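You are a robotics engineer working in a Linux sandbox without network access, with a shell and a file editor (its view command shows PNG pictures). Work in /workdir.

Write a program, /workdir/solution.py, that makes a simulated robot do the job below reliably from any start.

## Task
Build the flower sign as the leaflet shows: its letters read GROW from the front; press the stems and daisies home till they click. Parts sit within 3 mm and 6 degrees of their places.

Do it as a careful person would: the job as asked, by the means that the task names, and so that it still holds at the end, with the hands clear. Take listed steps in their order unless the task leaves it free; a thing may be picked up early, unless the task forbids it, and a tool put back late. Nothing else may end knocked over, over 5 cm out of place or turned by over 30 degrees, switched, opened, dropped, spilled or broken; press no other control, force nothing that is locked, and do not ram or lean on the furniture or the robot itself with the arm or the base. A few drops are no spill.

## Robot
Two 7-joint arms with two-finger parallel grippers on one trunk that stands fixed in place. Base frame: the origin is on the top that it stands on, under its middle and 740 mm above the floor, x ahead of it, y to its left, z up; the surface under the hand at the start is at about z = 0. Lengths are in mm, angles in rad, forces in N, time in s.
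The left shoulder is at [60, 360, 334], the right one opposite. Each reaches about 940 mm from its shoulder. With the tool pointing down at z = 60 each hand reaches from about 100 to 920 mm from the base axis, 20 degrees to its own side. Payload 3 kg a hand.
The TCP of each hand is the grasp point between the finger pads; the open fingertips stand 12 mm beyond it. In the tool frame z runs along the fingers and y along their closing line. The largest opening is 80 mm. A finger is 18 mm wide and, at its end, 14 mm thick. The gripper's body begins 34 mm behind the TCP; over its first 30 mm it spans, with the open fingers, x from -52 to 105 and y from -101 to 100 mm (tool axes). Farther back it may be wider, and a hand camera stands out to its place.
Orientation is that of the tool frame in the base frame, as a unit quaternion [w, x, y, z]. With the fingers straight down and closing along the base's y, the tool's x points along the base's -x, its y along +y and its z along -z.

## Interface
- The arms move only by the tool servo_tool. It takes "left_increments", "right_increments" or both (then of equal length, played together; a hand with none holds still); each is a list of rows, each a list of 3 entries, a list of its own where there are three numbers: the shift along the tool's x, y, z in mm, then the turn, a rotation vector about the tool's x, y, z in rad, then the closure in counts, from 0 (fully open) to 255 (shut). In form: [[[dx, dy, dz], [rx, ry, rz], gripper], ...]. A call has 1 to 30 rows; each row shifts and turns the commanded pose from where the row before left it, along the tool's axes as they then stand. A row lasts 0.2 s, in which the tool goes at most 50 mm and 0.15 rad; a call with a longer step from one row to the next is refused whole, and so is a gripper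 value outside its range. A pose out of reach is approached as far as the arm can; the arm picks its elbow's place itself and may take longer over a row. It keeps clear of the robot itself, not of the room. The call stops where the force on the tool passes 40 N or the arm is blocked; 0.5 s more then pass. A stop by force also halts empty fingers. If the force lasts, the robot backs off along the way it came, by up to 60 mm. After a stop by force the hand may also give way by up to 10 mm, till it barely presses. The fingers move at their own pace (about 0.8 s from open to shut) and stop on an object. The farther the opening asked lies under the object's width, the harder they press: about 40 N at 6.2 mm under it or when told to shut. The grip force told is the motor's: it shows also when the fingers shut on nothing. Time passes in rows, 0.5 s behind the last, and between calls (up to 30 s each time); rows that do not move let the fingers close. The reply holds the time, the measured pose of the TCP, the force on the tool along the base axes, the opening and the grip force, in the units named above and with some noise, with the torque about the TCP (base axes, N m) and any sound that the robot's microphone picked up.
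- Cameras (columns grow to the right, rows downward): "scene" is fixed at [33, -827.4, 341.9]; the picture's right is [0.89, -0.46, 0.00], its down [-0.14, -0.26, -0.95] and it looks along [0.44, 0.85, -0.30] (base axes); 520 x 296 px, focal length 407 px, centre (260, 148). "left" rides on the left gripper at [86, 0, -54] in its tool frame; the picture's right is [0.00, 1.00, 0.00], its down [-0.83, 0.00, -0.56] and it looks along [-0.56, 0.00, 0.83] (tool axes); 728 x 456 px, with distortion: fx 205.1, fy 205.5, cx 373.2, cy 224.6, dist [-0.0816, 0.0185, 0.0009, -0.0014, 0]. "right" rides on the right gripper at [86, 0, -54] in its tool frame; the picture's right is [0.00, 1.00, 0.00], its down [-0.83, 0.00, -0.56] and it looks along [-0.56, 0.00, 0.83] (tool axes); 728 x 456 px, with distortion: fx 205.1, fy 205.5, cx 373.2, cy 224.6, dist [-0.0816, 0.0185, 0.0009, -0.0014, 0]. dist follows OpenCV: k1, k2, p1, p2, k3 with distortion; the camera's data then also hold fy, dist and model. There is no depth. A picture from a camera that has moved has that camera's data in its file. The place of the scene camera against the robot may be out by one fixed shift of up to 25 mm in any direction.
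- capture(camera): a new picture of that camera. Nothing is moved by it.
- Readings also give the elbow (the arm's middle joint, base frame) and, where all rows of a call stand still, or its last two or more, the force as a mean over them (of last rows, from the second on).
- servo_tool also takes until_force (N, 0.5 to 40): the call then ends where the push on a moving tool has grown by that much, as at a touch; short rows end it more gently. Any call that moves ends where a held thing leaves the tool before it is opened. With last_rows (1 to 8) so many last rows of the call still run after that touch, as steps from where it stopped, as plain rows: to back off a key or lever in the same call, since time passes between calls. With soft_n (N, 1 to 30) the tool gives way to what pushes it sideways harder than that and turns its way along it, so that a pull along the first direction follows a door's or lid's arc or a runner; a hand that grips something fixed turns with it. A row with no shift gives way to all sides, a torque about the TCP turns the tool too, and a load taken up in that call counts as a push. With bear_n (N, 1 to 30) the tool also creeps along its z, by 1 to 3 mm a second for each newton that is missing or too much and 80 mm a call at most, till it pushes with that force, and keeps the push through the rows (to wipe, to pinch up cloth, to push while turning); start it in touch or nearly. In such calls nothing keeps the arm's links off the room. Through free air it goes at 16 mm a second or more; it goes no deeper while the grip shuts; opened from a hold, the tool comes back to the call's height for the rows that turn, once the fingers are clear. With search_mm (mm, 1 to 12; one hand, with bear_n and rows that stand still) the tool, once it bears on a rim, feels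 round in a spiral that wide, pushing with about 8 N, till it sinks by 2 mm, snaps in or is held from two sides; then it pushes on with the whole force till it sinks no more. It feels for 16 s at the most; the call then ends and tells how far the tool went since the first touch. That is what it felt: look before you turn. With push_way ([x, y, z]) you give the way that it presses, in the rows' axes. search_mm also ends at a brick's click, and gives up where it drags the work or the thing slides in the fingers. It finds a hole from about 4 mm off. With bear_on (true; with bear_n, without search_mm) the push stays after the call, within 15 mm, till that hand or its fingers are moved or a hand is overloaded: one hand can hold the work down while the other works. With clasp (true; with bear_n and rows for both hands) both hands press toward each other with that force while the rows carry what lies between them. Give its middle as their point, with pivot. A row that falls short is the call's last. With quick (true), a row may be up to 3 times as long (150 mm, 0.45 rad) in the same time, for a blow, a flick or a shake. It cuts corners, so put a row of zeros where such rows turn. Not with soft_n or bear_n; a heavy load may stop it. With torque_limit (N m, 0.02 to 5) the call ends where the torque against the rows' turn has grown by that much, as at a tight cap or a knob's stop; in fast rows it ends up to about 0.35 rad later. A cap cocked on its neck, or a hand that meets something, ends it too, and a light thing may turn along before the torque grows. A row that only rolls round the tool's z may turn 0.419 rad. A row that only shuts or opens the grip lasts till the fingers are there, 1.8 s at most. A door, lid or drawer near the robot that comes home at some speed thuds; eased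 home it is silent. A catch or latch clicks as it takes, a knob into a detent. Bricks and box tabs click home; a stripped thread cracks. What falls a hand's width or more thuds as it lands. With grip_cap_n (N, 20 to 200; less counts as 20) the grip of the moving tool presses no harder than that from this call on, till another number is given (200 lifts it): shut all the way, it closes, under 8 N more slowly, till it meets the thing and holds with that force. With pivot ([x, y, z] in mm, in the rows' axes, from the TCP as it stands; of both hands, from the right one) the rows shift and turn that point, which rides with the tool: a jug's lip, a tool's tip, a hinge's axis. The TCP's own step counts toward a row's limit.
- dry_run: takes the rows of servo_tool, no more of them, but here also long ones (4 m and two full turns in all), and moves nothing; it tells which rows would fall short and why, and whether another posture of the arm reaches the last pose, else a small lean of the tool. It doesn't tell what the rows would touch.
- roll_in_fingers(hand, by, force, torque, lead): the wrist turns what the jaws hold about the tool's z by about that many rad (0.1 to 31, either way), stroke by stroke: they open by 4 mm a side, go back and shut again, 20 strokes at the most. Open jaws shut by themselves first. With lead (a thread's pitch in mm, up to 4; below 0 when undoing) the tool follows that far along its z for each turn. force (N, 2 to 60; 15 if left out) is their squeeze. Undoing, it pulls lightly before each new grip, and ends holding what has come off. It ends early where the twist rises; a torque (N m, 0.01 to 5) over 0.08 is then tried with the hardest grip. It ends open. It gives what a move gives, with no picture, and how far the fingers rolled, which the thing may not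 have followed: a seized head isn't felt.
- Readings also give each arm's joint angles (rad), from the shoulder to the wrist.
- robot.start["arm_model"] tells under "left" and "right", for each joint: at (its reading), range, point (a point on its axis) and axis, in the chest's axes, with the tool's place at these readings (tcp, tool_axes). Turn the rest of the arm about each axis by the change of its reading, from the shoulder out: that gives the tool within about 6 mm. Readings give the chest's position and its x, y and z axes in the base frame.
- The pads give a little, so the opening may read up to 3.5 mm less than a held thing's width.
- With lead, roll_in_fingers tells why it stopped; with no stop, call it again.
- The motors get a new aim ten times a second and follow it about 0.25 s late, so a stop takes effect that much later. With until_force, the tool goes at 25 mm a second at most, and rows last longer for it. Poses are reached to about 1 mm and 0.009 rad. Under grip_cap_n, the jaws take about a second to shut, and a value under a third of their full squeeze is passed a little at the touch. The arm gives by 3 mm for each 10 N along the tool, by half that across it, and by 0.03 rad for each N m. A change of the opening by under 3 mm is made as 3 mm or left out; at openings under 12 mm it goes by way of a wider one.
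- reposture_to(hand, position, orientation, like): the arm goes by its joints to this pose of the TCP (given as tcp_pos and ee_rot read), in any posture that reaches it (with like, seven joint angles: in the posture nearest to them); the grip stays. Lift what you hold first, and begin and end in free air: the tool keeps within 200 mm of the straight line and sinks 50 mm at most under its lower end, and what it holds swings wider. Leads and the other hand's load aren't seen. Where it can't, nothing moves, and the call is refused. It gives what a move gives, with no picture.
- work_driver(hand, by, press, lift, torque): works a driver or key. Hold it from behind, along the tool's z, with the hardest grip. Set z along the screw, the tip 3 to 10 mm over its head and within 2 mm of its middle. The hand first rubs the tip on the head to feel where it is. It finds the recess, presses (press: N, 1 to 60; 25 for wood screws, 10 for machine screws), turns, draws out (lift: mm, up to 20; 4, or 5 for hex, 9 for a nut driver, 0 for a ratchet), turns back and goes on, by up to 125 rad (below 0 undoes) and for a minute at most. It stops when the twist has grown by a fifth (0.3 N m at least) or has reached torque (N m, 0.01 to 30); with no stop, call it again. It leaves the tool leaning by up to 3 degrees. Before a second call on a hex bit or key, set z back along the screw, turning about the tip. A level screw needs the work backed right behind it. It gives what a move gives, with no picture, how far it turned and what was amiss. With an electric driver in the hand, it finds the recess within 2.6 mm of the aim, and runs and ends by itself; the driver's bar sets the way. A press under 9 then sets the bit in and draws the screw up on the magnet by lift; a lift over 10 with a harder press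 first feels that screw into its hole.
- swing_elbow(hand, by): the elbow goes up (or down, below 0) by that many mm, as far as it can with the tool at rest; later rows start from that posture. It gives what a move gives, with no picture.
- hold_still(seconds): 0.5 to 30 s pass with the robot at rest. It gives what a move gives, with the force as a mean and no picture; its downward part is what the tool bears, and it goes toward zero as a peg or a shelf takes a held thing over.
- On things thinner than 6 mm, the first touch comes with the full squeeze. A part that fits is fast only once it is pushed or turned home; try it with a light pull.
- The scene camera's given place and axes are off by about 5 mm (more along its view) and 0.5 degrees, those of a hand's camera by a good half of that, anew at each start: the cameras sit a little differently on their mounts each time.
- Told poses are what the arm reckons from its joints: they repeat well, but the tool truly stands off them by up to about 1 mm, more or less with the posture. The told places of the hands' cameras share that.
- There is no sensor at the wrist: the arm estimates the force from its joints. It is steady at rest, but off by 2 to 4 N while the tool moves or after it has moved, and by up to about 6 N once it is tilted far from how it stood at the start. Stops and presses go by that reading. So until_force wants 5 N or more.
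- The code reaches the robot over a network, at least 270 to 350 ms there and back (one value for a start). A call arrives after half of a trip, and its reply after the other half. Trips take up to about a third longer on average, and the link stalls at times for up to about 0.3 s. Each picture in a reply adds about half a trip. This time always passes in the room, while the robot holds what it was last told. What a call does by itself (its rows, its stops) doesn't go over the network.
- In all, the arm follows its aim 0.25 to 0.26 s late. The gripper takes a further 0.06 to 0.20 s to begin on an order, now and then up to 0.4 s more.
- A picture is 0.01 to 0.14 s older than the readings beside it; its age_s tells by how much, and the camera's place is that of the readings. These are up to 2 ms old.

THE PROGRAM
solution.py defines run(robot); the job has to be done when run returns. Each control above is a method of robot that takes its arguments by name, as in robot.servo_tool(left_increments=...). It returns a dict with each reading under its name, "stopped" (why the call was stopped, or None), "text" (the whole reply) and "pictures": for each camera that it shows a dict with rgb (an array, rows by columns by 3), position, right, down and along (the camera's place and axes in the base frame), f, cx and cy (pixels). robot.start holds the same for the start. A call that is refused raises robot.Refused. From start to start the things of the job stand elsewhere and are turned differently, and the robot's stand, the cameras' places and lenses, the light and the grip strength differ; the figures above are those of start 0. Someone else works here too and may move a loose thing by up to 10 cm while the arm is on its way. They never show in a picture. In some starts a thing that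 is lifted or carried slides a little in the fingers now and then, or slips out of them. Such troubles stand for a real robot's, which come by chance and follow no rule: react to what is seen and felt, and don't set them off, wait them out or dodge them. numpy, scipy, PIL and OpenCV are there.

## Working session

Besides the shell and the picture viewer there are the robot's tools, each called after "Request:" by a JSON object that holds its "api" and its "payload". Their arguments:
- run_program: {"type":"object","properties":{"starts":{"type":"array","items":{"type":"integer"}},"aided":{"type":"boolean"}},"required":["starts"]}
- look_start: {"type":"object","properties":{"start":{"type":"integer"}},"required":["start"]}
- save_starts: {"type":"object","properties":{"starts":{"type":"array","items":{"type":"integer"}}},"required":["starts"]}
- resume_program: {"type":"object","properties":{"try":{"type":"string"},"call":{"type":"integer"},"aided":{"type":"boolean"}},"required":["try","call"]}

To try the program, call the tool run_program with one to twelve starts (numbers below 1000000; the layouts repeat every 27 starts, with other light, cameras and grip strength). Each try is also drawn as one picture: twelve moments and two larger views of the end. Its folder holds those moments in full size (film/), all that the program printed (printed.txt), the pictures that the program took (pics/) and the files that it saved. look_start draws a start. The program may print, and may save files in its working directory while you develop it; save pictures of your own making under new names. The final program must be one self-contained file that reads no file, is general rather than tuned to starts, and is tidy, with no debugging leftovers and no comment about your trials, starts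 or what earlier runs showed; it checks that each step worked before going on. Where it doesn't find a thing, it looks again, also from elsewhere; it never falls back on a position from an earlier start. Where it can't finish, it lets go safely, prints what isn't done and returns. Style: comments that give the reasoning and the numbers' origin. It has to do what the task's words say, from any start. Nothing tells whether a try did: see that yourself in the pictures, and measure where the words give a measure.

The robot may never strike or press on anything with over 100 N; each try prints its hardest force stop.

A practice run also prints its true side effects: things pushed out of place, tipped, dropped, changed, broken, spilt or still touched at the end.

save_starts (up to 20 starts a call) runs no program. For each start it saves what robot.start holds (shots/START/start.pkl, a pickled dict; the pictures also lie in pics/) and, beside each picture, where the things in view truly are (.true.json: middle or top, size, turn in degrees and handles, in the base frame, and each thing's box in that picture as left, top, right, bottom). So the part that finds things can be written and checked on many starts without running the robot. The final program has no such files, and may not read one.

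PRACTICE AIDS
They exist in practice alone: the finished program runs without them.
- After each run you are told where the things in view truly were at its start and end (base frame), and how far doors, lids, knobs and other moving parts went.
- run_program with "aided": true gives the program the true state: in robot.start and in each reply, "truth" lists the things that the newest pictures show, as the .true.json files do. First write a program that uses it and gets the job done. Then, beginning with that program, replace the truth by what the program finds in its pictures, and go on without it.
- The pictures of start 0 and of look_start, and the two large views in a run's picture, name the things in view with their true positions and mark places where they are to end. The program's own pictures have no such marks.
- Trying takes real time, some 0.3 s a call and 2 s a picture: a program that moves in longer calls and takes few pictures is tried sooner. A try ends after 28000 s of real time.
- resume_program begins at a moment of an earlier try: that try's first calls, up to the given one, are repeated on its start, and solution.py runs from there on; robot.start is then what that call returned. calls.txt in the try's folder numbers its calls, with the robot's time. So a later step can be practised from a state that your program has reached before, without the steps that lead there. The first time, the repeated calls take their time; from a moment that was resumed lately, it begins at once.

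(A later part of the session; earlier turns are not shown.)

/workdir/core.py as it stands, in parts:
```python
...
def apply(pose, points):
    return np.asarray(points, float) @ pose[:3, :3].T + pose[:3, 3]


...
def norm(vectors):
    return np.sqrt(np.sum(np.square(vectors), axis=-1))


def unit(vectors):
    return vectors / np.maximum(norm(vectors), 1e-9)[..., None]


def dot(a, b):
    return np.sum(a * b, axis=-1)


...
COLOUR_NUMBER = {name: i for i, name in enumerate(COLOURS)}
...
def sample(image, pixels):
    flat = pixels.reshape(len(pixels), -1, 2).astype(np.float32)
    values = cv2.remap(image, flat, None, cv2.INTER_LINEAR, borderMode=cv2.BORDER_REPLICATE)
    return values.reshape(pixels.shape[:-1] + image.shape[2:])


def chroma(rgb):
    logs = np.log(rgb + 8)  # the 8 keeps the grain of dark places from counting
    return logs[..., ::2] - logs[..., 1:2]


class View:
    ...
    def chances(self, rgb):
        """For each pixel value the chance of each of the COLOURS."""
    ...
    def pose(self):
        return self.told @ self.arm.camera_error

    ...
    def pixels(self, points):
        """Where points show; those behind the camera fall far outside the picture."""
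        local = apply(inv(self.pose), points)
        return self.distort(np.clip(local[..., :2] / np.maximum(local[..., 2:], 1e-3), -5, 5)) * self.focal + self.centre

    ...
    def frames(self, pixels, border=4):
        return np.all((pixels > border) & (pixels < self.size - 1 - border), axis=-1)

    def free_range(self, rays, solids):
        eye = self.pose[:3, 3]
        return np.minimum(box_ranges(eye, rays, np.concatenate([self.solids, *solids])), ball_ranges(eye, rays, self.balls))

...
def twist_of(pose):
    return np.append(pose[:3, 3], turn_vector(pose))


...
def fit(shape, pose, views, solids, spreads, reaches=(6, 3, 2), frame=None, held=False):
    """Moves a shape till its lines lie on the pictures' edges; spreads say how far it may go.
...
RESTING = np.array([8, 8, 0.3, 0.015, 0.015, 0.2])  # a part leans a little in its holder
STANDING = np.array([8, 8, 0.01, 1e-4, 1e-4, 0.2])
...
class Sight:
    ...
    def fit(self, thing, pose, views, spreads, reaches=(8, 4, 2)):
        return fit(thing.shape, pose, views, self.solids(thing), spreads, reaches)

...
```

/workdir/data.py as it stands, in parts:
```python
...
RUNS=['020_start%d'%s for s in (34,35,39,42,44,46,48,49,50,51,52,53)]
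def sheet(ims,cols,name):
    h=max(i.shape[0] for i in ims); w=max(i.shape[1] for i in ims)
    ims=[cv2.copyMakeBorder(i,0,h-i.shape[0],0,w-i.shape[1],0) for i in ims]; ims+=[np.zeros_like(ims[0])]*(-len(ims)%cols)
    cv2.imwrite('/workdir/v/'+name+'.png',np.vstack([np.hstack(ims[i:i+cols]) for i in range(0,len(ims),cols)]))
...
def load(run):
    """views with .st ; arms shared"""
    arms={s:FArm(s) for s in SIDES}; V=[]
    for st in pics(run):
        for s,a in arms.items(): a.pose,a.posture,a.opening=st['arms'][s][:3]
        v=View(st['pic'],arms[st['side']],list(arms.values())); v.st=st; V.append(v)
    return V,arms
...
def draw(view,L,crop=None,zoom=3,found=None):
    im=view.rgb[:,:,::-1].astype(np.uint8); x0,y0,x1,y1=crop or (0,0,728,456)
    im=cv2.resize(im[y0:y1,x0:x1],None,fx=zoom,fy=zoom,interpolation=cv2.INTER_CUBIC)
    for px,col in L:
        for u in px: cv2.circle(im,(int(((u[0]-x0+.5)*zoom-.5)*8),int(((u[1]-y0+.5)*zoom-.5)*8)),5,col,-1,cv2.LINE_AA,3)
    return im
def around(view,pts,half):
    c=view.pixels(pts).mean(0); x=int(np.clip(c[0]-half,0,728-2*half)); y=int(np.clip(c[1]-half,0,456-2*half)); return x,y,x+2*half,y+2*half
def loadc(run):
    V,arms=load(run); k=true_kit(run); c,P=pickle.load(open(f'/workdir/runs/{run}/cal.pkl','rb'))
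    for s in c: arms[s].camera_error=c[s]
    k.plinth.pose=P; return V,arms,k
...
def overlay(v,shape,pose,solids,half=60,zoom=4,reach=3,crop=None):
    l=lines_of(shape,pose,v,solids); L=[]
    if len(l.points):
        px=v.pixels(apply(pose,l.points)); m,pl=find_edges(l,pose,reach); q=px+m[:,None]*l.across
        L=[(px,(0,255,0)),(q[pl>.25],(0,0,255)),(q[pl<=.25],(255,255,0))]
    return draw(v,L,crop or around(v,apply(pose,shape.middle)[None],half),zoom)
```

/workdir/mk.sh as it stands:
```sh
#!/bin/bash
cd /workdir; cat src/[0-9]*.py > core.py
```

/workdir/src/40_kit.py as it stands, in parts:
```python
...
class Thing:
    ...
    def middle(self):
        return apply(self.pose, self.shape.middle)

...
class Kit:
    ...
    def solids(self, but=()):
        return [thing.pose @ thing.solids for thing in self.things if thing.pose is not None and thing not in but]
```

```bash
cd /workdir; cat src/80_job.py e8.py devlog.py data.py t19.py truthkit.py sl.sh
```

```text
# --------------------------------------------------------------------------------------------
# The job.
# --------------------------------------------------------------------------------------------

NO_LOAD = boxes()


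def opening_for(grasp):
    return grasp.width + 2 * (11 if grasp.width < 40 else 6)


def raised(side, point):
    """An arm out of the way: nearly upright, its shoulder's narrow side toward the point."""
    way = inv(FOOT[side])[:2, 3] + point[:2]
    return np.array([np.arctan2(way[1], way[0]) * SIGN[side][0], -0.25, 0, 0.7, 0, 1.6, 0])


class Builder:
    def __init__(self, robot):
        self.robot = robot
        self.kit = Kit()
        self.arms = {side: Arm(robot, side) for side in SIDES}

    # ---- getting about ----

    def room(self, side, but=(), clear_of=None):
        """The room of one arm, with the other as it stands or raised clear of a point."""
        other = self.arms[OTHER[side]]
        held = [arm.part for arm in self.arms.values()]
        posture = other.posture if clear_of is None else raised(other.side, clear_of)
        return Room(side, self.kit.solids(but=[*but, *held]), posture, other.boxes())

    def travel(self, arm, posture):
        way = joint_way(self.room(arm.side), arm.posture, posture, arm.boxes())
        if way is None:
            raise Trouble(f"no clear way for the {arm.side} arm")
        for a, b in zip(way, way[1:]):
            for stop in short_legs(arm.side, a, b):
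                arm.reposture(stop)

    def go_to(self, arm, station):
        """Raises the other arm if it is at all in the way, and goes to the station's hover pose."""
        other = self.arms[OTHER[arm.side]]
        clear = raised(other.side, station.work[:3, 3])
        down, _ = follow(arm.side, [station.posture], station.work[None])
        slack = self.room(arm.side).arm_slack(np.array([station.posture, down[0]]), arm.boxes())
        best = self.room(arm.side, clear_of=station.work[:3, 3]).arm_slack(np.array([station.posture, down[0]]), arm.boxes())
        if np.abs(other.posture - clear)[1:].max() > 0.3 or np.any(slack < best - 1):
            self.travel(other, clear)
        self.travel(arm, station.posture)

    # ---- planning ----

    def station(self, side, part, pose, grasp):
        """The best way for one arm to take or leave the part at a pose with this grasp, or None."""
        room = self.room(side, but=[part], clear_of=pose[:3, 3])
        hand, load = hand_boxes(opening_for(grasp)), inv(grasp.pose) @ part.solids
        works = pose @ part.spins @ grasp.pose
        gap = np.min([room.hand_gap(shift(z=up) @ works, hand) for up in (0, 20, 45)], axis=0)
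        works, gap = works[gap > WORK_GAP], gap[gap > WORK_GAP]
        lift = np.full(len(works), np.nan)
        for up in np.arange(45, 200, 25) + part.entry - 10:
            waiting = np.nonzero(np.isnan(lift))[0]
            if len(waiting):
                raised_works = shift(z=up) @ works[waiting]
                free = room.hand_gap(raised_works, np.concatenate([hand, load])) > TRAVEL_GAP + 2
                free &= box_gaps(raised_works[:, None] @ hand, pose @ part.solids) > TRAVEL_GAP + 2
                lift[waiting[free]] = up
        works, gap, lift = (values[~np.isnan(lift)] for values in (works, gap, lift))
        hovers = works.copy()
        hovers[:, 2, 3] += lift
        lean = np.arccos(np.clip(-works[:, 2, 2], -1, 1))
        costs = grasp.cost + 0.5 * np.maximum(0, 1 - gap / 8) + 0.8 * lean
        return best_station(room, works, hovers, costs, hand, load, self.arms[side].posture)

    def seat(self, part):
        return self.kit.plinth.pose @ part.seat

    def direct_plan(self, part, start, goal):
        """The arm, grasp and first station that best carry the part from one pose to another."""
        best, least = None, np.inf
        for side, grasp in itertools.product(SIDES, part.grasps):
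            take = self.station(side, part, start, grasp)
            leave = take and take.cost < least and self.station(side, part, goal, grasp)
            if leave and take.cost + leave.cost < least:
                best, least = (self.arms[side], grasp, take), take.cost + leave.cost
        return best

    # ---- handling ----

    def pick(self, part, arm, grasp, station):
        arm.grip(opening_for(grasp))
        self.go_to(arm, station)
        before = part.pose
        self.look_at(arm, part)
        work = part.pose @ inv(before) @ station.work
        if not arm.can_move(work, station.hover):
            raise Trouble("out of reach")
        arm.move(shift(z=25) @ work)
        reply = arm.move(work, step=10, until_force=10)
        if reply["stopped"]:
            arm.move(station.hover)
            raise Trouble("touch on the way down")
        arm.grip(0)
        part.pose = work @ inv(grasp.pose)
        arm.part, arm.hold = part, inv(arm.pose) @ part.pose
        arm.hold[1, 3] = inv(grasp.pose)[1, 3]
        up = shift(z=station.hover[2, 3] - arm.pose[2, 3]) @ arm.pose
        arm.move(between(arm.pose, up, 0.15), between(arm.pose, up, 0.3), up, step=25)
        self.look_in_hand(arm)

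    def place(self, arm):
        part = arm.part
        grasp = Grasp(inv(arm.hold), arm.opening + 1, 0.0)
        station = self.station(arm.side, part, self.seat(part), grasp)
        if station is None:
            raise Trouble("no station")
        spin = inv(self.seat(part)) @ station.work @ arm.hold
        self.go_to(arm, station)
        self.look_in_hand(arm)
        work = self.seat(part) @ spin @ inv(arm.hold)
        if not arm.can_move(work, station.hover):
            raise Trouble("out of reach")
        over = shift(z=part.entry + 4) @ work
        arm.move(over, step=25)
        arm.move(over)
        log('over err', (inv(over) @ arm.pose)[:3, 3], 'work z', work[2, 3])
        reply = arm.move(shift(z=-part.entry - 8) @ arm.pose, step=4, until_force=8)
        left = arm.pose[2, 3] - work[2, 3]
        log('LEFT', part.name, left, 'of', part.entry)
        way = (-arm.pose[2, :3]).tolist()
        if left > max(part.entry - 12, 3):
            arm.play(arm.still(2), bear_n=12, search_mm=5, push_way=way)
            log('LEFT after search', arm.pose[2, 3] - work[2, 3])
        if part.kind in ('stem', 'daisy'):
            arm.play(arm.still(5), bear_n=25, push_way=way)
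            log('LEFT after press', arm.pose[2, 3] - work[2, 3])
        arm.grip(opening_for(grasp))
        part.pose, arm.part = self.seat(part), None
        arm.move(shift(z=station.hover[2, 3] - arm.pose[2, 3]) @ arm.pose, step=25)
        self.look_at(arm, part)


exec(open('/workdir/truthkit.py').read())
MOUNT = shift(86,0,-54) @ np.array([[0,-0.829,-0.559,0],[1,0,0,0],[0,-0.559,0.829,0],[0,0,0,1.0]])
u,_,vt=np.linalg.svd(MOUNT[:3,:3]); MOUNT[:3,:3]=u@vt
NAMES={'G':'gee letter','R':'ar letter','O':'oh letter','W':'double-u letter','plinth':'sign plinth'}
def tname(p): return NAMES.get(p.name) or {'pot':'little pot','daisy':'daisy head'}.get(getattr(p,'kind',''),p.name)
def centre(p): return np.array([0,0,14.]) if 'holder' in p.name else np.array([0,0,133.]) if p.name=='leaflet' else p.solids[0,:3,3]
def eye_pose(eye, head): return shift(*eye) @ turn(head*Z) @ np.array([[0,1,0,0],[1,0,0,0],[0,0,-1,0],[0,0,0,1.0]])
def snap(b,arm,tag):
    n=b.robot.npic; b.robot.capture(camera=arm.side)
    pickle.dump(dict(tag=tag,arms={s:(a.pose,a.posture,a.opening,a.part and a.part.name,a.hold) for s,a in b.arms.items()},poses={t.name:t.pose for t in b.kit.things}),open('st%03d.pkl'%n,'wb'))
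def true_of(b,p,pose):
    c=apply(pose,centre(p)); L=[t for t in b.robot.truth if t['name']==tname(p)]
    if tname(p) in('little pot','daisy head'):
        o=[q for q in b.kit.parts if tname(q)==tname(p) and q is not p][0]
        if o.pose is not None: L=[t for t in L if norm(t['centre']-apply(o.pose,centre(o)))>6]
    return (min(L,key=lambda t:norm(t['centre']-c)) if L else None),c
def look(b,arm,tag):
    snap(b,arm,tag)
    for p in b.kit.things:
        if p.pose is None or p.name=='unseen': continue
        held=p is arm.part
        t,c=true_of(b,p,arm.pose@arm.hold if held else p.pose)
        if t is None:
            if held: log('HELD NOT SEEN')
            continue
        d=np.array(t['centre'])-c
        if 'holder' in p.name: d[2]=0
        if held:
            log('HELD',p.name,d,'yaw',t['yaw'],'tilt',t['tilt'],'believed yaw %.1f'%np.degrees(heading(arm.pose@arm.hold)))
            if norm(d)>25: log('EVENT lost',p.name,t); arm.part=None; p.pose=None; arm.grip(40); raise Trouble('lost')
            if norm(d)>2.5 or t['tilt']>3: log('EVENT slid',p.name,d,inv(arm.pose)[:3,:3]@d,t['tilt']); arm.hold=inv(arm.pose)@shift(*d)@arm.pose@arm.hold
            continue
        dy=(t['yaw']-np.degrees(heading(p.pose))+90)%180-90
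        if getattr(p,'kind','') in('pot','stem','daisy'): dy=0
        if norm(d[:2])>1.6 or abs(dy)>1.5 or abs(d[2])>2:
            log('EVENT moved' if norm(d)>5 else 'off',p.name,d,'dyaw %.1f'%dy,'tilt',t['tilt'])
            p.pose=shift(*(c+d))@turn(np.radians(dy)*Z)@shift(*-c)@p.pose
        p.tilt=t['tilt']
def pick(b,part,arm,grasp,station):
    arm.grip(opening_for(grasp)); b.go_to(arm,station)
    before=part.pose; look(b,arm,'pick '+part.name)
    if apart(before,part.pose)[0]>8: raise Trouble('moved')
    work=part.pose@inv(before)@station.work
    if not arm.can_move(work,station.hover): raise Trouble('out of reach')
    arm.move(shift(z=25)@work)
    if arm.move(work,step=10,until_force=10)['stopped']: arm.move(station.hover); raise Trouble('touch on the way down')
    arm.grip(0)
    arm.part,arm.hold=part,inv(arm.pose)@part.pose; arm.hold[1,3]=inv(grasp.pose)[1,3]
    snap(b,arm,'gripped '+part.name)
    up=shift(z=station.hover[2,3]-arm.pose[2,3])@arm.pose
    arm.move(between(arm.pose,up,0.15),between(arm.pose,up,0.3),up,step=25)
    look(b,arm,'lifted '+part.name)
def place(b,arm):
    part=arm.part; grasp=Grasp(inv(arm.hold),arm.opening+1,0.0)
    for _ in range(2):
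        station=b.station(arm.side,part,b.seat(part),grasp)
        if station is None: raise Trouble('no station')
        spin=inv(b.seat(part))@station.work@arm.hold; before=b.seat(part)
        b.go_to(arm,station); look(b,arm,'over '+part.name)
        if apart(before,b.seat(part))[0]<8: break
    work=b.seat(part)@spin@inv(arm.hold)
    if not arm.can_move(work,station.hover): raise Trouble('out of reach')
    arm.move(shift(z=part.entry+14)@work,step=25)
    look(b,arm,'close '+part.name); work=b.seat(part)@spin@inv(arm.hold)
    ring=lambda r,n:[(r*np.cos(a),r*np.sin(a)) for a in np.arange(n)*2*np.pi/n]
    for dx,dy in [(0,0)]+ring(1.5,5)+ring(3,9):
        w=shift(dx,dy)@work
        if dx or dy: arm.move(shift(z=5)@arm.pose)
        arm.move(shift(z=part.entry+4)@w)
        reply=arm.move(shift(z=part.entry+1)@w,shift(z=-1.5)@w,step=4,until_force=13)
        left=arm.pose[2,3]-work[2,3]; log('LEFT',part.name,'%.1f of %.0f at'%(left,part.entry),np.round([dx,dy],1),reply.get('heard'))
        if left<part.entry-3.5: break
    if part.kind in('stem','daisy') and 'snap' not in str(reply.get('heard')):
        for force in (22,34):
            reply=arm.move(shift(z=-12)@arm.pose,step=1.5,until_force=force)
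            log('PRESS',force,'%.1f'%(arm.pose[2,3]-work[2,3]),reply.get('heard'))
            if reply.get('heard'): break
    arm.grip(opening_for(grasp)); part.pose,arm.part=b.seat(part),None
    arm.move(shift(z=station.hover[2,3]-arm.pose[2,3])@arm.pose,step=25)
    look(b,arm,'done '+part.name)
def run(robot):
    robot=Spy(robot); b=Builder(robot)
    pickle.dump(robot.start,open('start.pkl','wb'))
    unseen=Thing('unseen',boxes((-1000,1000,-1000,1000,0,250))); unseen.pose=np.eye(4); b.kit.things.append(unseen)
    rows={s:a.rows([shift(z=420-a.pose[2,3])@a.pose]) for s,a in b.arms.items()}
    n=max(map(len,rows.values()))
    reply=robot.servo_tool(**{s+'_increments':r+b.arms[s].still(n-len(r)) for s,r in rows.items()})
    for a in b.arms.values(): a.read(reply)
    T={(t['name'],tuple(t['centre'])):t for t in robot.truth}
    for side in SIDES:
        arm=b.arms[side]; sg=np.sign(FOOT[side][1,3])
        for x,y,z in ((140,680,480),(380,450,500),(380,100,500)):
            eye=np.array([x,sg*y,z]); d=eye-FOOT[side][:3,3]
            works=np.array([eye_pose(eye,np.arctan2(d[1],d[0])+k)@inv(MOUNT) for k in (0,-.3,.3)])
            st=best_station(b.room(side,clear_of=eye),works,works,np.array([0,.2,.2]),arm.boxes(),NO_LOAD,arm.posture)
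            b.go_to(arm,st); snap(b,arm,'survey')
            T.update({(t['name'],tuple(t['centre'])):t for t in robot.truth})
    b.kit.things.remove(unseen); set_truth(b.kit,list(T.values())); pickle.dump(list(T.values()),open('truth0.pkl','wb'))
    for p,t in zip(b.kit.daisies,[t for t in T.values() if t['name']=='daisy head']): p.tilt=t['tilt']
    near=lambda p:min(norm(b.seat(p)[:2,3]-FOOT[s][:2,3]) for s in SIDES)
    for part in sorted(b.kit.letters,key=near)+b.kit.parts[4:]:
        log('=====',part.name,'real %.0f'%(time.time()-robot.t0))
        if part.kind in('pot','daisy') and not b.kit.stems[int(part.seat[0,3]>0)].fitted: continue
        for attempt in range(3):
            if part.pose is None or getattr(part,'tilt',0)>5: break
            try:
                plan=b.direct_plan(part,part.pose,b.seat(part)); log('plan',plan and (plan[0].side,round(np.degrees(np.arcsin(plan[1].pose[2,0]))),round(plan[2].cost,2)))
                if plan is None: break
                pick(b,part,*plan); place(b,plan[0]); part.fitted=True; break
            except Trouble as e:
                log('TROUBLE',part.name,e)
                if any(a.part for a in b.arms.values()): log('ABORT'); return
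    log('real',time.time()-robot.t0,'cpu',time.process_time())
# ---- development hooks ----
import pickle, time, json, os, traceback
np.set_printoptions(precision=2,suppress=True,linewidth=220)
_LOG=open('log.txt','w')
def log(*a): print(*a,file=_LOG,flush=True)
class Spy:
    def __init__(s,r): s._r=r; s.start=r.start; s.Refused=r.Refused; s.n=0; s.clock=0; s.truth=r.start.get('truth'); s.npic=0; s.t0=time.time()
    def __getattr__(s,name):
        f=getattr(s._r,name)
        def g(**kw):
            s.n+=1
            short={k:(len(v) if 'increments' in k else v) for k,v in kw.items() if k not in('position','orientation','like')}
            try: d=f(**kw)
            except s.Refused as e:
                log('  #%d'%s.n,name,short,'REFUSED',str(e)[:300]); raise
            s.clock=d.get('clock',s.clock)
            if 'truth' in d: s.truth=d['truth']
            side=kw.get('hand') or ('left' if 'left_increments' in kw else 'right')
            if name=='capture':
                p=d['pictures'][kw['camera']]; pickle.dump((kw['camera'],p,d.get('truth')),open('pic%03d.pkl'%s.npic,'wb')); log('  #%d'%s.n,'pic%03d'%s.npic,kw['camera']); s.npic+=1; return d
            extra={k:(v[:150] if isinstance(v,str) else v) for k,v in d.items() if not k.startswith(('left_','right_','chest','text','truth','pictures','clock','head','stopped in','stops so')) and v is not None}
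            if name=='dry_run': log('  #%d'%s.n,'dry',side[0],extra or 'ok'); return d
            q=np.array(d[side+'_joint angles'])
            log('  #%d %.1f'%(s.n,s.clock),name[:5],short,np.array(d[side+'_tcp_pos']),'F',np.array(d[side+'_contact_force']),'w',d[side+'_grip_width'],d[side+'_grasp_force'],'q',q,('dq %.2f'%np.abs(q-kw['like']).max() if 'like' in kw else ''),extra or '')
            return d
        return g
import pickle,glob,numpy as np,cv2
def pics(run):
    out=[]
    for f in sorted(glob.glob(f'/workdir/runs/{run}/st0*.pkl')):
        st=pickle.load(open(f,'rb')); side,p,truth=pickle.load(open(f.replace('/st0','/pic0'),'rb')); st.update(side=side,pic=p,truth=truth,file=f,run=run); out.append(st)
    return out
RUNS=['020_start%d'%s for s in (34,35,39,42,44,46,48,49,50,51,52,53)]
def sheet(ims,cols,name):
    h=max(i.shape[0] for i in ims); w=max(i.shape[1] for i in ims)
    ims=[cv2.copyMakeBorder(i,0,h-i.shape[0],0,w-i.shape[1],0) for i in ims]; ims+=[np.zeros_like(ims[0])]*(-len(ims)%cols)
    cv2.imwrite('/workdir/v/'+name+'.png',np.vstack([np.hstack(ims[i:i+cols]) for i in range(0,len(ims),cols)]))
from core import *
np.set_printoptions(precision=2,suppress=True,linewidth=200)
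class FArm:
    def __init__(s,side): s.side=side; s.camera_error=np.eye(4); s.cast=np.array([.08,-.06])
def load(run):
    """views with .st ; arms shared"""
    arms={s:FArm(s) for s in SIDES}; V=[]
    for st in pics(run):
        for s,a in arms.items(): a.pose,a.posture,a.opening=st['arms'][s][:3]
        v=View(st['pic'],arms[st['side']],list(arms.values())); v.st=st; V.append(v)
    return V,arms
exec(open('/workdir/truthkit.py').read())
def true_kit(run):
    k=Kit(); set_truth(k,pickle.load(open(f'/workdir/runs/{run}/truth0.pkl','rb'))); return k
def draw(view,L,crop=None,zoom=3,found=None):
    im=view.rgb[:,:,::-1].astype(np.uint8); x0,y0,x1,y1=crop or (0,0,728,456)
    im=cv2.resize(im[y0:y1,x0:x1],None,fx=zoom,fy=zoom,interpolation=cv2.INTER_CUBIC)
    for px,col in L:
        for u in px: cv2.circle(im,(int(((u[0]-x0+.5)*zoom-.5)*8),int(((u[1]-y0+.5)*zoom-.5)*8)),5,col,-1,cv2.LINE_AA,3)
    return im
def around(view,pts,half):
    c=view.pixels(pts).mean(0); x=int(np.clip(c[0]-half,0,728-2*half)); y=int(np.clip(c[1]-half,0,456-2*half)); return x,y,x+2*half,y+2*half
def loadc(run):
    V,arms=load(run); k=true_kit(run); c,P=pickle.load(open(f'/workdir/runs/{run}/cal.pkl','rb'))
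    for s in c: arms[s].camera_error=c[s]
    k.plinth.pose=P; return V,arms,k
def state(k,v):
    "sets kit poses to those believed when the view was taken"
    if v.st['tag']=='survey': return
    for th in k.things[1:]:
        p=v.st['poses'].get(th.name)
        for sd,(ap,_,_,pn,h) in v.st['arms'].items():
            if pn==th.name: p=ap@h
        th.pose=p
def overlay(v,shape,pose,solids,half=60,zoom=4,reach=3,crop=None):
    l=lines_of(shape,pose,v,solids); L=[]
    if len(l.points):
        px=v.pixels(apply(pose,l.points)); m,pl=find_edges(l,pose,reach); q=px+m[:,None]*l.across
        L=[(px,(0,255,0)),(q[pl>.25],(0,0,255)),(q[pl<=.25],(255,255,0))]
    return draw(v,L,crop or around(v,apply(pose,shape.middle)[None],half),zoom)
from data import *
import time,sys,core
class A2(FArm): pass
for run in [RUNS[int(a)] for a in sys.argv[1].split(',')]:
    V,arms=load(run); V=V[:6]; T=true_kit(run); k=Kit(); 
    for a in arms.values(): a.part=None
    S=Sight(k,list(arms.values())); M={}; old=S.find
    def f(th,*a,**kw):
        r=old(th,*a,**kw); M[th.name]=r; return r
    S.find=f; t=time.time(); S.find_lost(V,False); out=[]
    for th in k.things:
        same=[q for q in T.things if q.pose is not None and (q.name==th.name or getattr(th,'kind','') in('pot','daisy') and getattr(q,'kind','')==th.kind)]
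        if th.pose is None: out.append('%s MISSING'%th.name); continue
        q=min(same,key=lambda q:norm(q.pose[:2,3]-th.pose[:2,3])); d=norm(q.middle()-th.middle()); y=abs(np.degrees(heading(inv(q.pose)@th.pose)))
        tilt=np.degrees(np.arccos(th.pose[2,2]))
        out.append('%s %.2f %.1f'%(th.name[:2]+th.name[-2:] if len(th.name)>1 else th.name,M[th.name].match,d)+('/%.0f'%y if y>2 and (th.name in('G','R','plinth','leaflet','flower holder')) else '')+(' T%.0f'%tilt if tilt>3 else ''))
    print(run[-2:],'%.0fs'%(time.time()-t),'|'.join(out),flush=True)
import json, pickle
def layout_truth(s):
    T={}
    for c in ['scene','left','right']:
        for t in json.load(open(f'/workdir/shots/{s}/pics/000_{c}.true.json'))['things']:
            T[(t['name'],tuple(t['centre']))]=t
    return list(T.values())
def set_truth(kit,things,fill=True):
    g=lambda n:[t for t in things if t['name']==n]
    def P(t,dz=0): return on_table(t['centre'][0],t['centre'][1],np.radians(t['yaw']),t['foot_top_z'][0]+dz)
    for th,n in ((kit.plinth,'sign plinth'),(kit.letter_holder,'letter holder'),(kit.flower_holder,'flower holder'),(kit.leaflet,'leaflet'),(kit.stems[0],'long stem'),(kit.stems[1],'short stem')):
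        if g(n): th.pose=P(g(n)[0])
    for th,n in zip(kit.letters,('gee','ar','oh','double-u')):
        if g(n+' letter'): th.pose=P(g(n+' letter')[0]); th.pose[2,3]=g(n+' letter')[0]['centre'][2]-32
    for ths,n in ((kit.pots,'little pot'),(kit.daisies,'daisy head')):
        for th,t in zip(ths,g(n)): th.pose=P(t)
    if fill:
        if kit.letter_holder.pose is None: kit.letter_holder.pose=kit.letters[1].pose@shift(47,35,-21)
        if kit.letters[2].pose is None: kit.letters[2].pose=kit.letter_holder.pose@shift(-47,-35,21)
        if kit.flower_holder.pose is None and kit.stems[0].pose is not None: kit.flower_holder.pose=kit.stems[0].pose@shift(-40,-40,-8)
        if kit.stems[0].pose is None and kit.flower_holder.pose is not None:
            kit.stems[0].pose=kit.flower_holder.pose@shift(40,40,8); kit.stems[1].pose=kit.flower_holder.pose@shift(-40,40,8)
#!/bin/bash
# sl.sh log from_pattern nlines
grep -A${3:-40} -m1 -- "$2" $1 | sed -E "s/\{'(left|right)_increments': ([0-9]+)/\1 \2/; s/\{'hand': '(left|right)'\}/\1/; s/ q \[[^]]*\]//; s/\"(left|right) joints allow[^]]*\],? ?//; s/ +/ /g; s/'until_force': /uf/; s/\{\}//" | cut -c1-${4:-200}
```

View /workdir/start0/pics/000_scene.png

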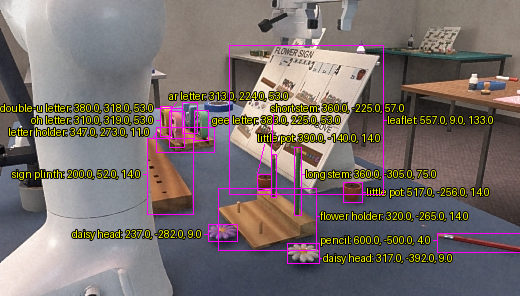

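```bash
cd /workdir; ls runs | tail -20; ls runs/020_start39 | head -30; cat > t20.py <<'E'
from data import *
import sys
V,arms=load(RUNS[int(sys.argv[1])])
sheet([v.rgb[:,:,::-1].astype(np.uint8) for v in V[:6]],2,'surv')
E
OMP_NUM_THREADS=1 python3 t20.py 2
```

```text
019_start29
019_start30
019_start31
019_start32
020_start34
020_start35
020_start39
020_start42
020_start44
020_start46
020_start48
020_start49
020_start50
020_start51
020_start52
020_start53
021_start27
021_start28
021_start29
021_start30
cal.pkl
calls.txt
film
film.png
log.txt
pic000.pkl
pic001.pkl
pic002.pkl
pic003.pkl
pic004.pkl
pic005.pkl
pic006.pkl
pic007.pkl
pic008.pkl
pic009.pkl
pic010.pkl
pic011.pkl
pic012.pkl
pic013.pkl
pic014.pkl
pic015.pkl
pic016.pkl
pic017.pkl
pic018.pkl
pic019.pkl
pic020.pkl
pic021.pkl
pic022.pkl
pic023.pkl
pic024.pkl
```

View /workdir/v/surv.png

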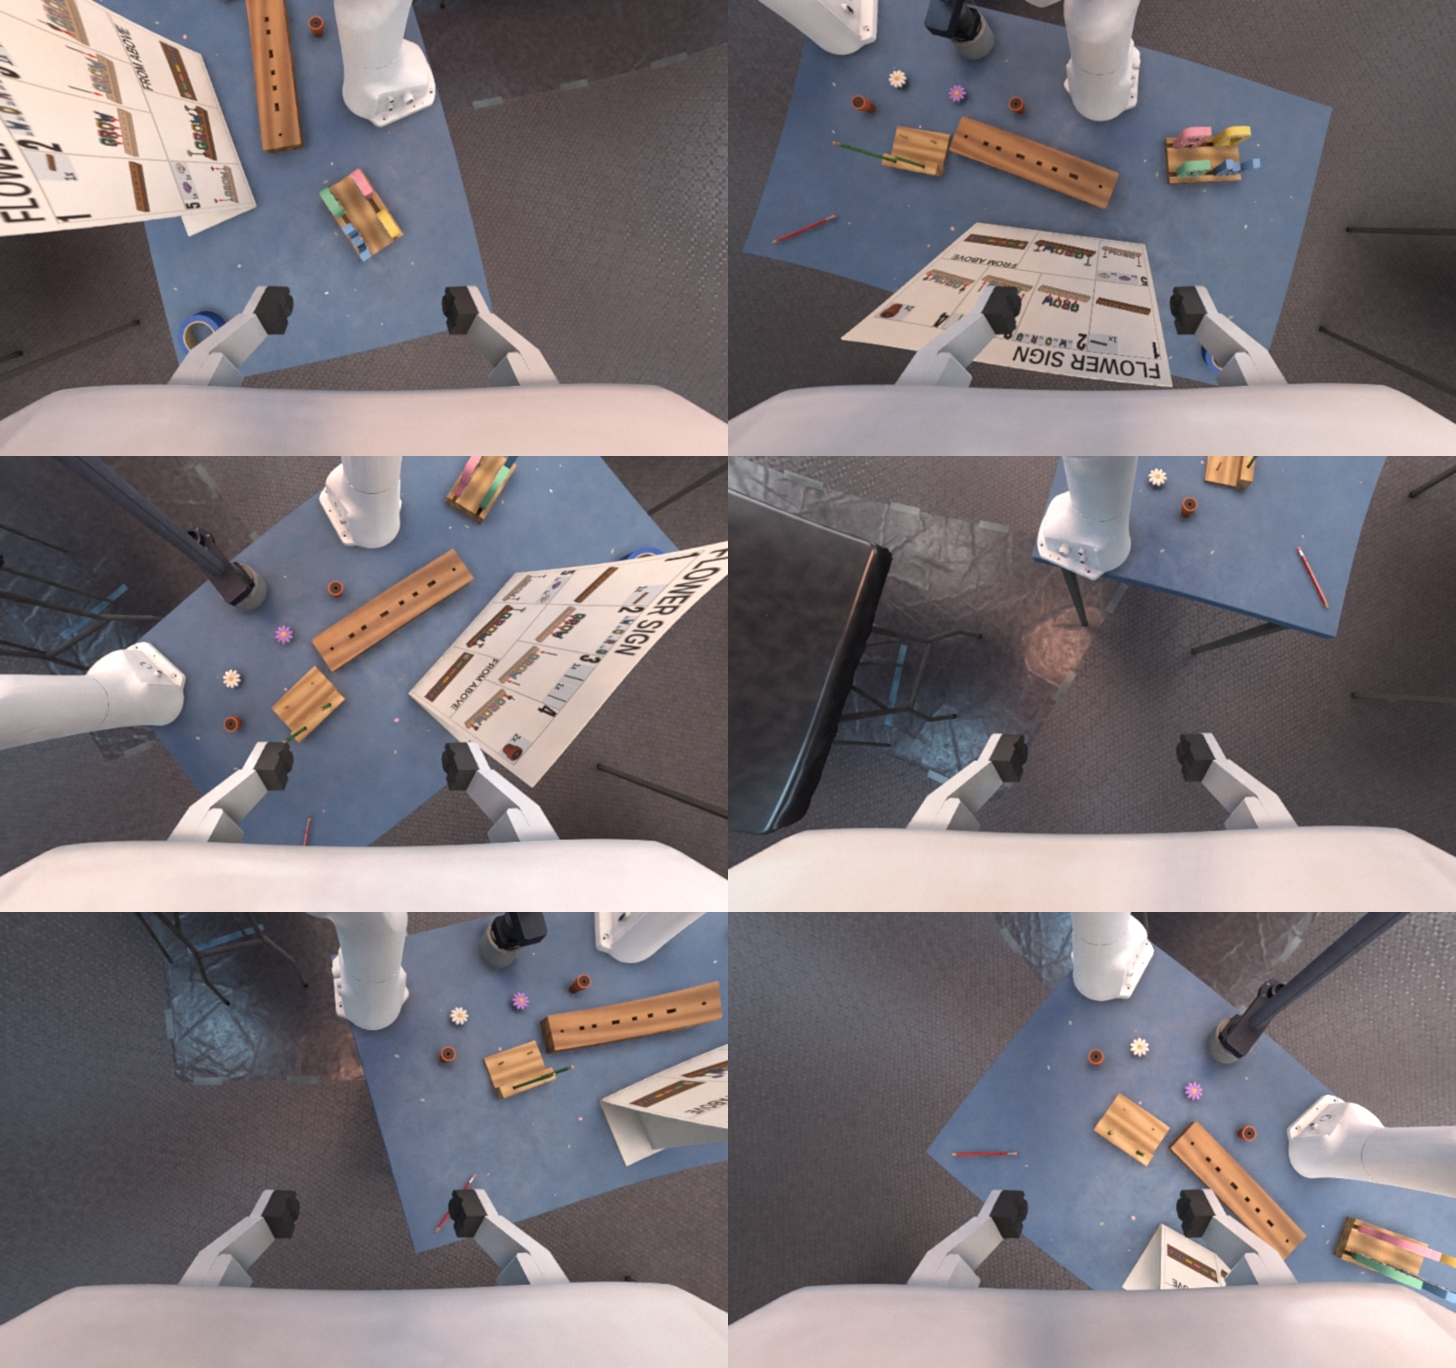

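```bash
cd /workdir; ./mk.sh; cat > t21.py <<'E'
from data import *
import sys
for run in RUNS:
    V,arms,k=loadc(run); out=[]
    for th in k.things[:3]:
        vals=[];ch=[]
        for v in V[:6]:
            s=th.shape; P=apply(th.pose,s.probes); n=s.normals[s.probe_faces]@th.pose[:3,:3].T
            to=v.pose[:3,3]-P; px=v.pixels(P)
            ok=(dot(n,unit(to))>.3)&v.frames(px)&(v.free_range(unit(-to),k.solids(but=[th]))>norm(to)-3)&(n[:,2]>.5)
            if ok.sum():
                rgb=sample(v.rgb,px[ok]); vals.append(chroma(rgb)-v.cast); ch.append(v.chances(rgb)[:,COLOUR_NUMBER['wood']])
        if vals: vals=np.concatenate(vals); out.append('%s %s sd %s p=%.2f'%(th.name[:6],np.median(vals,0),vals.std(0),np.median(np.concatenate(ch))))
    print(run[-2:],' | '.join(out),[a.cast for a in arms.values()],[twist_of(a.camera_error)*[1,1,1,1e3,1e3,1e3] for a in arms.values()][0])
E
OMP_NUM_THREADS=1 python3 t21.py
```

```text
34 plinth [ 0.27 -0.28] sd [0.08 0.12] p=0.97 | letter [ 0.2  -0.27] sd [0.04 0.05] p=0.97 | flower [ 0.22 -0.3 ] sd [0.04 0.05] p=0.97 [array([ 0.12, -0.05]), array([ 0.12, -0.06])] [ 3.45  0.61  0.96  2.01 -1.74  2.42]
35 plinth [ 0.27 -0.29] sd [0.08 0.14] p=0.97 | letter [-0.09  0.17] sd [0.16 0.22] p=0.00 | flower [ 0.22 -0.31] sd [0.05 0.08] p=0.97 [array([ 0.1 , -0.11]), array([ 0.05, -0.08])] [-0.77  0.99 -0.67 -2.24 -0.26 -3.82]
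39 plinth [ 0.27 -0.28] sd [0.05 0.06] p=0.97 | letter [ 0.19 -0.28] sd [0.06 0.08] p=0.97 | flower [ 0.22 -0.3 ] sd [0.04 0.06] p=0.97 [array([ 0.1 , -0.06]), array([ 0.08, -0.05])] [ 3.44 -1.78 -3.53  5.38  1.09  0.45]
42 plinth [ 0.26 -0.27] sd [0.04 0.06] p=0.97 | letter [ 0.18 -0.26] sd [0.04 0.07] p=0.96 | flower [ 0.2  -0.29] sd [0.05 0.08] p=0.97 [array([ 0.02, -0.04]), array([ 0.06, -0.02])] [-0.71  0.47  1.72 -5.76  4.13  1.18]
44 plinth [ 0.28 -0.29] sd [0.04 0.07] p=0.97 | letter [ 0.21 -0.29] sd [0.07 0.06] p=0.97 | flower [ 0.19 -0.27] sd [0.05 0.07] p=0.97 [array([ 0.11, -0.06]), array([-0.03, -0.02])] [-1.88  0.74 -0.92  0.68  6.37  3.5 ]
46 plinth [ 0.27 -0.28] sd [0.05 0.06] p=0.97 | letter [ 0.16 -0.26] sd [0.06 0.07] p=0.96 | flower [ 0.21 -0.29] sd [0.04 0.05] p=0.98 [array([ 0.16, -0.09]), array([ 0.06, -0.05])] [ 0.39  1.73 -5.22 -2.74  2.4   2.11]
48 plinth [ 0.26 -0.28] sd [0.05 0.05] p=0.97 | letter [ 0.19 -0.27] sd [0.05 0.06] p=0.96 | flower [ 0.22 -0.3 ] sd [0.05 0.06] p=0.97 [array([ 0.13, -0.07]), array([ 0.14, -0.06])] [ 0.39 -0.03 -5.26  3.53  5.17 -1.01]
49 plinth [ 0.27 -0.29] sd [0.07 0.11] p=0.97 | letter [-0.16  0.21] sd [0.16 0.23] p=0.00 | flower [ 0.23 -0.31] sd [0.04 0.06] p=0.97 [array([ 0.09, -0.08]), array([ 0.11, -0.1 ])] [-0.68  0.24 -1.36  2.63 -2.49 -2.64]
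50 plinth [ 0.28 -0.29] sd [0.09 0.09] p=0.96 | letter [ 0.19 -0.3 ] sd [0.09 0.09] p=0.95 | flower [ 0.19 -0.23] sd [0.06 0.07] p=0.96 [array([ 0.13, -0.11]), array([ 0.07, -0.06])] [ 2.74  0.48 -6.03 -1.23  4.72  1.86]
51 plinth [ 0.27 -0.28] sd [0.05 0.06] p=0.97 | letter [ 0.18 -0.26] sd [0.05 0.05] p=0.97 | flower [ 0.22 -0.3 ] sd [0.04 0.06] p=0.97 [array([ 0.05, -0.06]), array([ 0.04, -0.  ])] [ 3.45 -1.26  2.6  -4.49 -3.63  2.51]
52 plinth [ 0.27 -0.28] sd [0.08 0.12] p=0.97 | letter [ 0.19 -0.29] sd [0.06 0.08] p=0.96 | flower [ 0.22 -0.31] sd [0.04 0.06] p=0.98 [array([ 0.1 , -0.07]), array([ 0.08, -0.04])] [-1.68 -0.87 -6.21 -1.49  4.88 -0.74]
53 plinth [ 0.26 -0.28] sd [0.05 0.08] p=0.97 | letter [ 0.18 -0.26] sd [0.03 0.06] p=0.96 | flower [ 0.21 -0.29] sd [0.04 0.06] p=0.97 [array([ 0.11, -0.06]), array([ 0.08, -0.11])] [-0.18 -1.21  1.92  7.07  4.82  0.51]
```

```bash
cd /workdir; cat > t22.py <<'E'
from data import *
import sys
for i in map(int,sys.argv[1].split(',')):
    V,arms,k=loadc(RUNS[i]); V=V[:6]
    for a in arms.values(): a.part=None
    S=Sight(k,list(arms.values())); out=[]
    for th in k.things:
        if th.pose is None: out.append(th.name+' NONE'); continue
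        f=max((S.fit(th,th.pose@t,V,RESTING if isinstance(th,Part) else STANDING) for t in th.twins),key=lambda f:f.match)
        per=[S.fit(th,f.pose,[v],RESTING*.05,(2,)) for v in V]
        out.append('%s %.2f d%.1f [%s]'%(th.name[:8],f.match,norm(f.pose[:3,3]-th.pose[:3,3]),' '.join('%.2f/%d'%(p.match,p.length) for p in per if p.length)))
    print(RUNS[i][-2:]); print('\n'.join('   '+o for o in out if any(n in o for n in sys.argv[2].split(','))))
    for v in V:
        print('     ',[(t['name'][:8],np.round(t['centre']).tolist()) for t in v.st['truth'] if t['name']=='letter holder'],end='')
    print()
E
OMP_NUM_THREADS=1 python3 t22.py 1,7,8,9,11,3,4,2 'letter h,W ,white,plinth,short,leafl'
```

```text
35
   plinth 0.59 d0.5 [0.47/209 0.50/226 0.67/122 0.61/218 0.71/230]
   letter h 0.13 d2.4 [0.06/47 0.11/81 0.17/96 0.13/98]
   leaflet 0.47 d0.9 [0.50/205 0.46/93 0.38/184 0.51/219 0.64/215]
   W 0.36 d1.2 [0.40/160 0.26/171 0.37/166 0.41/168]
   short st 0.40 d1.4 [0.23/4 0.48/38 0.29/25 0.40/57]
   white da 0.57 d1.0 [0.63/77 0.60/76 0.49/62]
      []      []      []      []      []      []
49
   plinth 0.58 d0.7 [0.57/240 0.62/170 0.56/240 0.57/240 0.59/240]
   letter h 0.10 d7.6 [0.10/27 0.10/75 0.10/98 0.11/102 0.09/111]
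   leaflet 0.49 d0.9 [0.54/208 0.51/106 0.33/178 0.59/198 0.61/206]
   W 0.29 d1.1 [0.21/114 0.30/158 0.35/162 0.25/145 0.30/178]
   short st 0.40 d0.8 [0.45/43 0.30/26 0.40/59]
   white da 0.60 d0.6 [0.57/67 0.59/70 0.59/70 0.62/68 0.62/66]
      []      []      []      []      []      []
50
   plinth 0.54 d0.7 [0.62/84 0.56/240 0.62/240 0.51/86 0.47/240 0.56/240]
   letter h 0.34 d1.1 [0.31/71 0.60/69 0.27/77 0.23/73 0.33/40]
   leaflet 0.42 d0.8 [0.22/102 0.56/234 0.64/97 0.36/132 0.36/239 0.48/141]
   W 0.34 d0.5 [0.31/164 0.58/117 0.36/150 0.07/85 0.18/13]
   short st 0.39 d2.0 [0.44/129 0.44/50 0.27/57 0.33/30 0.37/36]
   white da 0.55 d0.9 [0.57/62 0.62/69 0.52/65 0.51/68 0.54/73]
      []      [('letter h', [320.0, 346.0, 11.0])]      []      []      []      []
51
   plinth 0.58 d0.6 [0.50/208 0.64/240 0.67/214 0.44/210 0.60/240 0.63/207]
   letter h 0.31 d1.9 [0.27/71 0.40/31 0.28/79 0.40/75 0.27/76]
   leaflet 0.48 d1.2 [0.62/44 0.53/214 0.48/228 0.65/99 0.54/223 0.43/240]
   W 0.23 d0.6 [0.11/94 0.27/165 0.28/161 0.23/139]
   short st 0.38 d0.4 [0.43/63 0.30/34 0.38/33 0.38/103 0.34/23]
   white da 0.46 d1.0 [0.37/79 0.51/65 0.49/73 0.52/64 0.44/71]
      []      []      []      []      [('letter h', [494.0, -373.0, 11.0])]      []
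53
   plinth 0.57 d0.6 [0.68/240 0.45/240 0.47/240 0.70/240 0.55/240]
   letter h 0.31 d1.9 [0.30/73 0.52/54 0.28/74 0.26/141 0.43/17]
   leaflet 0.45 d1.7 [0.51/175 0.51/185 0.52/173 0.31/35 0.44/206 0.59/114]
   W 0.24 d1.5 [0.24/166 0.30/164 0.18/145]
   short st 0.39 d1.5 [0.36/82 0.31/44 0.55/47 0.39/42 0.30/26]
   white da 0.56 d2.0 [0.55/64 0.51/70 0.60/63 0.59/70]
      []      [('letter h', [398.0, 517.0, 11.0])]      []      []      []      []
42
   plinth 0.46 d0.0 [0.47/240 0.50/240 0.48/240 0.39/240 0.47/219]
   letter h 0.43 d1.2 [0.58/69 0.41/61 0.43/80 0.26/57]
   leaflet 0.52 d1.2 [0.40/203 0.69/218 0.55/222 0.56/179 0.41/29]
   W 0.34 d1.2 [0.34/160 0.45/139 0.20/115]
   short st 0.36 d2.1 [0.44/67 0.33/32 0.35/49 0.13/19]
   white da 0.12 d6.5 [0.04/54 0.14/71 0.09/71 0.25/66 0.09/68]
      [('letter h', [235.0, 641.0, 11.0])]      []      []      []      []      []
44
   plinth 0.48 d0.3 [0.48/106 0.48/240 0.50/240 0.45/231 0.48/240 0.49/240]
   letter h 0.45 d0.9 [0.38/77 0.53/85 0.48/75 0.40/68 0.51/56]
   leaflet 0.51 d0.8 [0.30/130 0.60/235 0.70/112 0.34/97 0.54/235 0.72/129]
   W 0.39 d1.4 [0.27/147 0.33/164 0.37/154 0.67/55 0.52/118]
   short st 0.44 d1.3 [0.44/114 0.52/63 0.37/29 0.33/35]
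   white da 0.26 d1.9 [0.15/70 0.18/73 0.50/66 0.21/61]
      []      [('letter h', [276.0, 328.0, 11.0])]      []      []      []      []
39
   plinth 0.52 d0.4 [0.50/240 0.57/240 0.50/240 0.47/240 0.60/175]
   letter h 0.41 d0.8 [0.47/45 0.36/78 0.43/74 0.45/66]
   leaflet 0.54 d1.2 [0.48/211 0.66/181 0.63/221 0.57/159 0.49/48]
   W 0.34 d2.0 [0.33/169 0.32/144 0.69/12]
   short st 0.34 d1.5 [0.36/58 0.26/27 0.46/31 0.26/23]
   white da 0.49 d1.2 [0.44/67 0.53/70 0.46/66 0.52/68 0.54/69]
      [('letter h', [155.0, 649.0, 11.0])]      []      []      []      []      []
```

```bash
cd /workdir; cat > t23.py <<'E'
from data import *
import sys
ims=[]
for i,name in ((3,'white daisy'),(4,'white daisy'),(9,'W'),(9,'letter holder')):
    V,arms,k=loadc(RUNS[i]); V=V[:6]
    th=[t for t in k.things if t.name==name][0]; n=0
    print([ (t['centre'],t['tilt']) for t in pickle.load(open(f'runs/{RUNS[i]}/truth0.pkl','rb')) if t['name']=='daisy head'])
    for v in V:
        if v.frames(v.pixels(th.middle()[None]))[0] and n<4:
            half=60 if 'holder' in name else 40 if name=='W' else 24
            ims.append(overlay(v,th.shape,th.pose,k.solids(but=[th]),half,120//half*1)); n+=1
            ims.append(draw(v,[],around(v,th.middle()[None],half),120//half))
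    ims+=[ims[-1]*0]*(8-2*n)
sheet(ims,8,'a')
E
OMP_NUM_THREADS=1 python3 t23.py
```

```text
[([305.0, -136.0, 18.0], 56), ([472.0, -32.0, 9.0], 0)]
[([378.0, -416.0, 19.0], 34), ([127.0, -180.0, 9.0], 0)]
[([500.0, 73.0, 9.0], 0), ([278.0, 452.0, 9.0], 0)]
[([500.0, 73.0, 9.0], 0), ([278.0, 452.0, 9.0], 0)]
```

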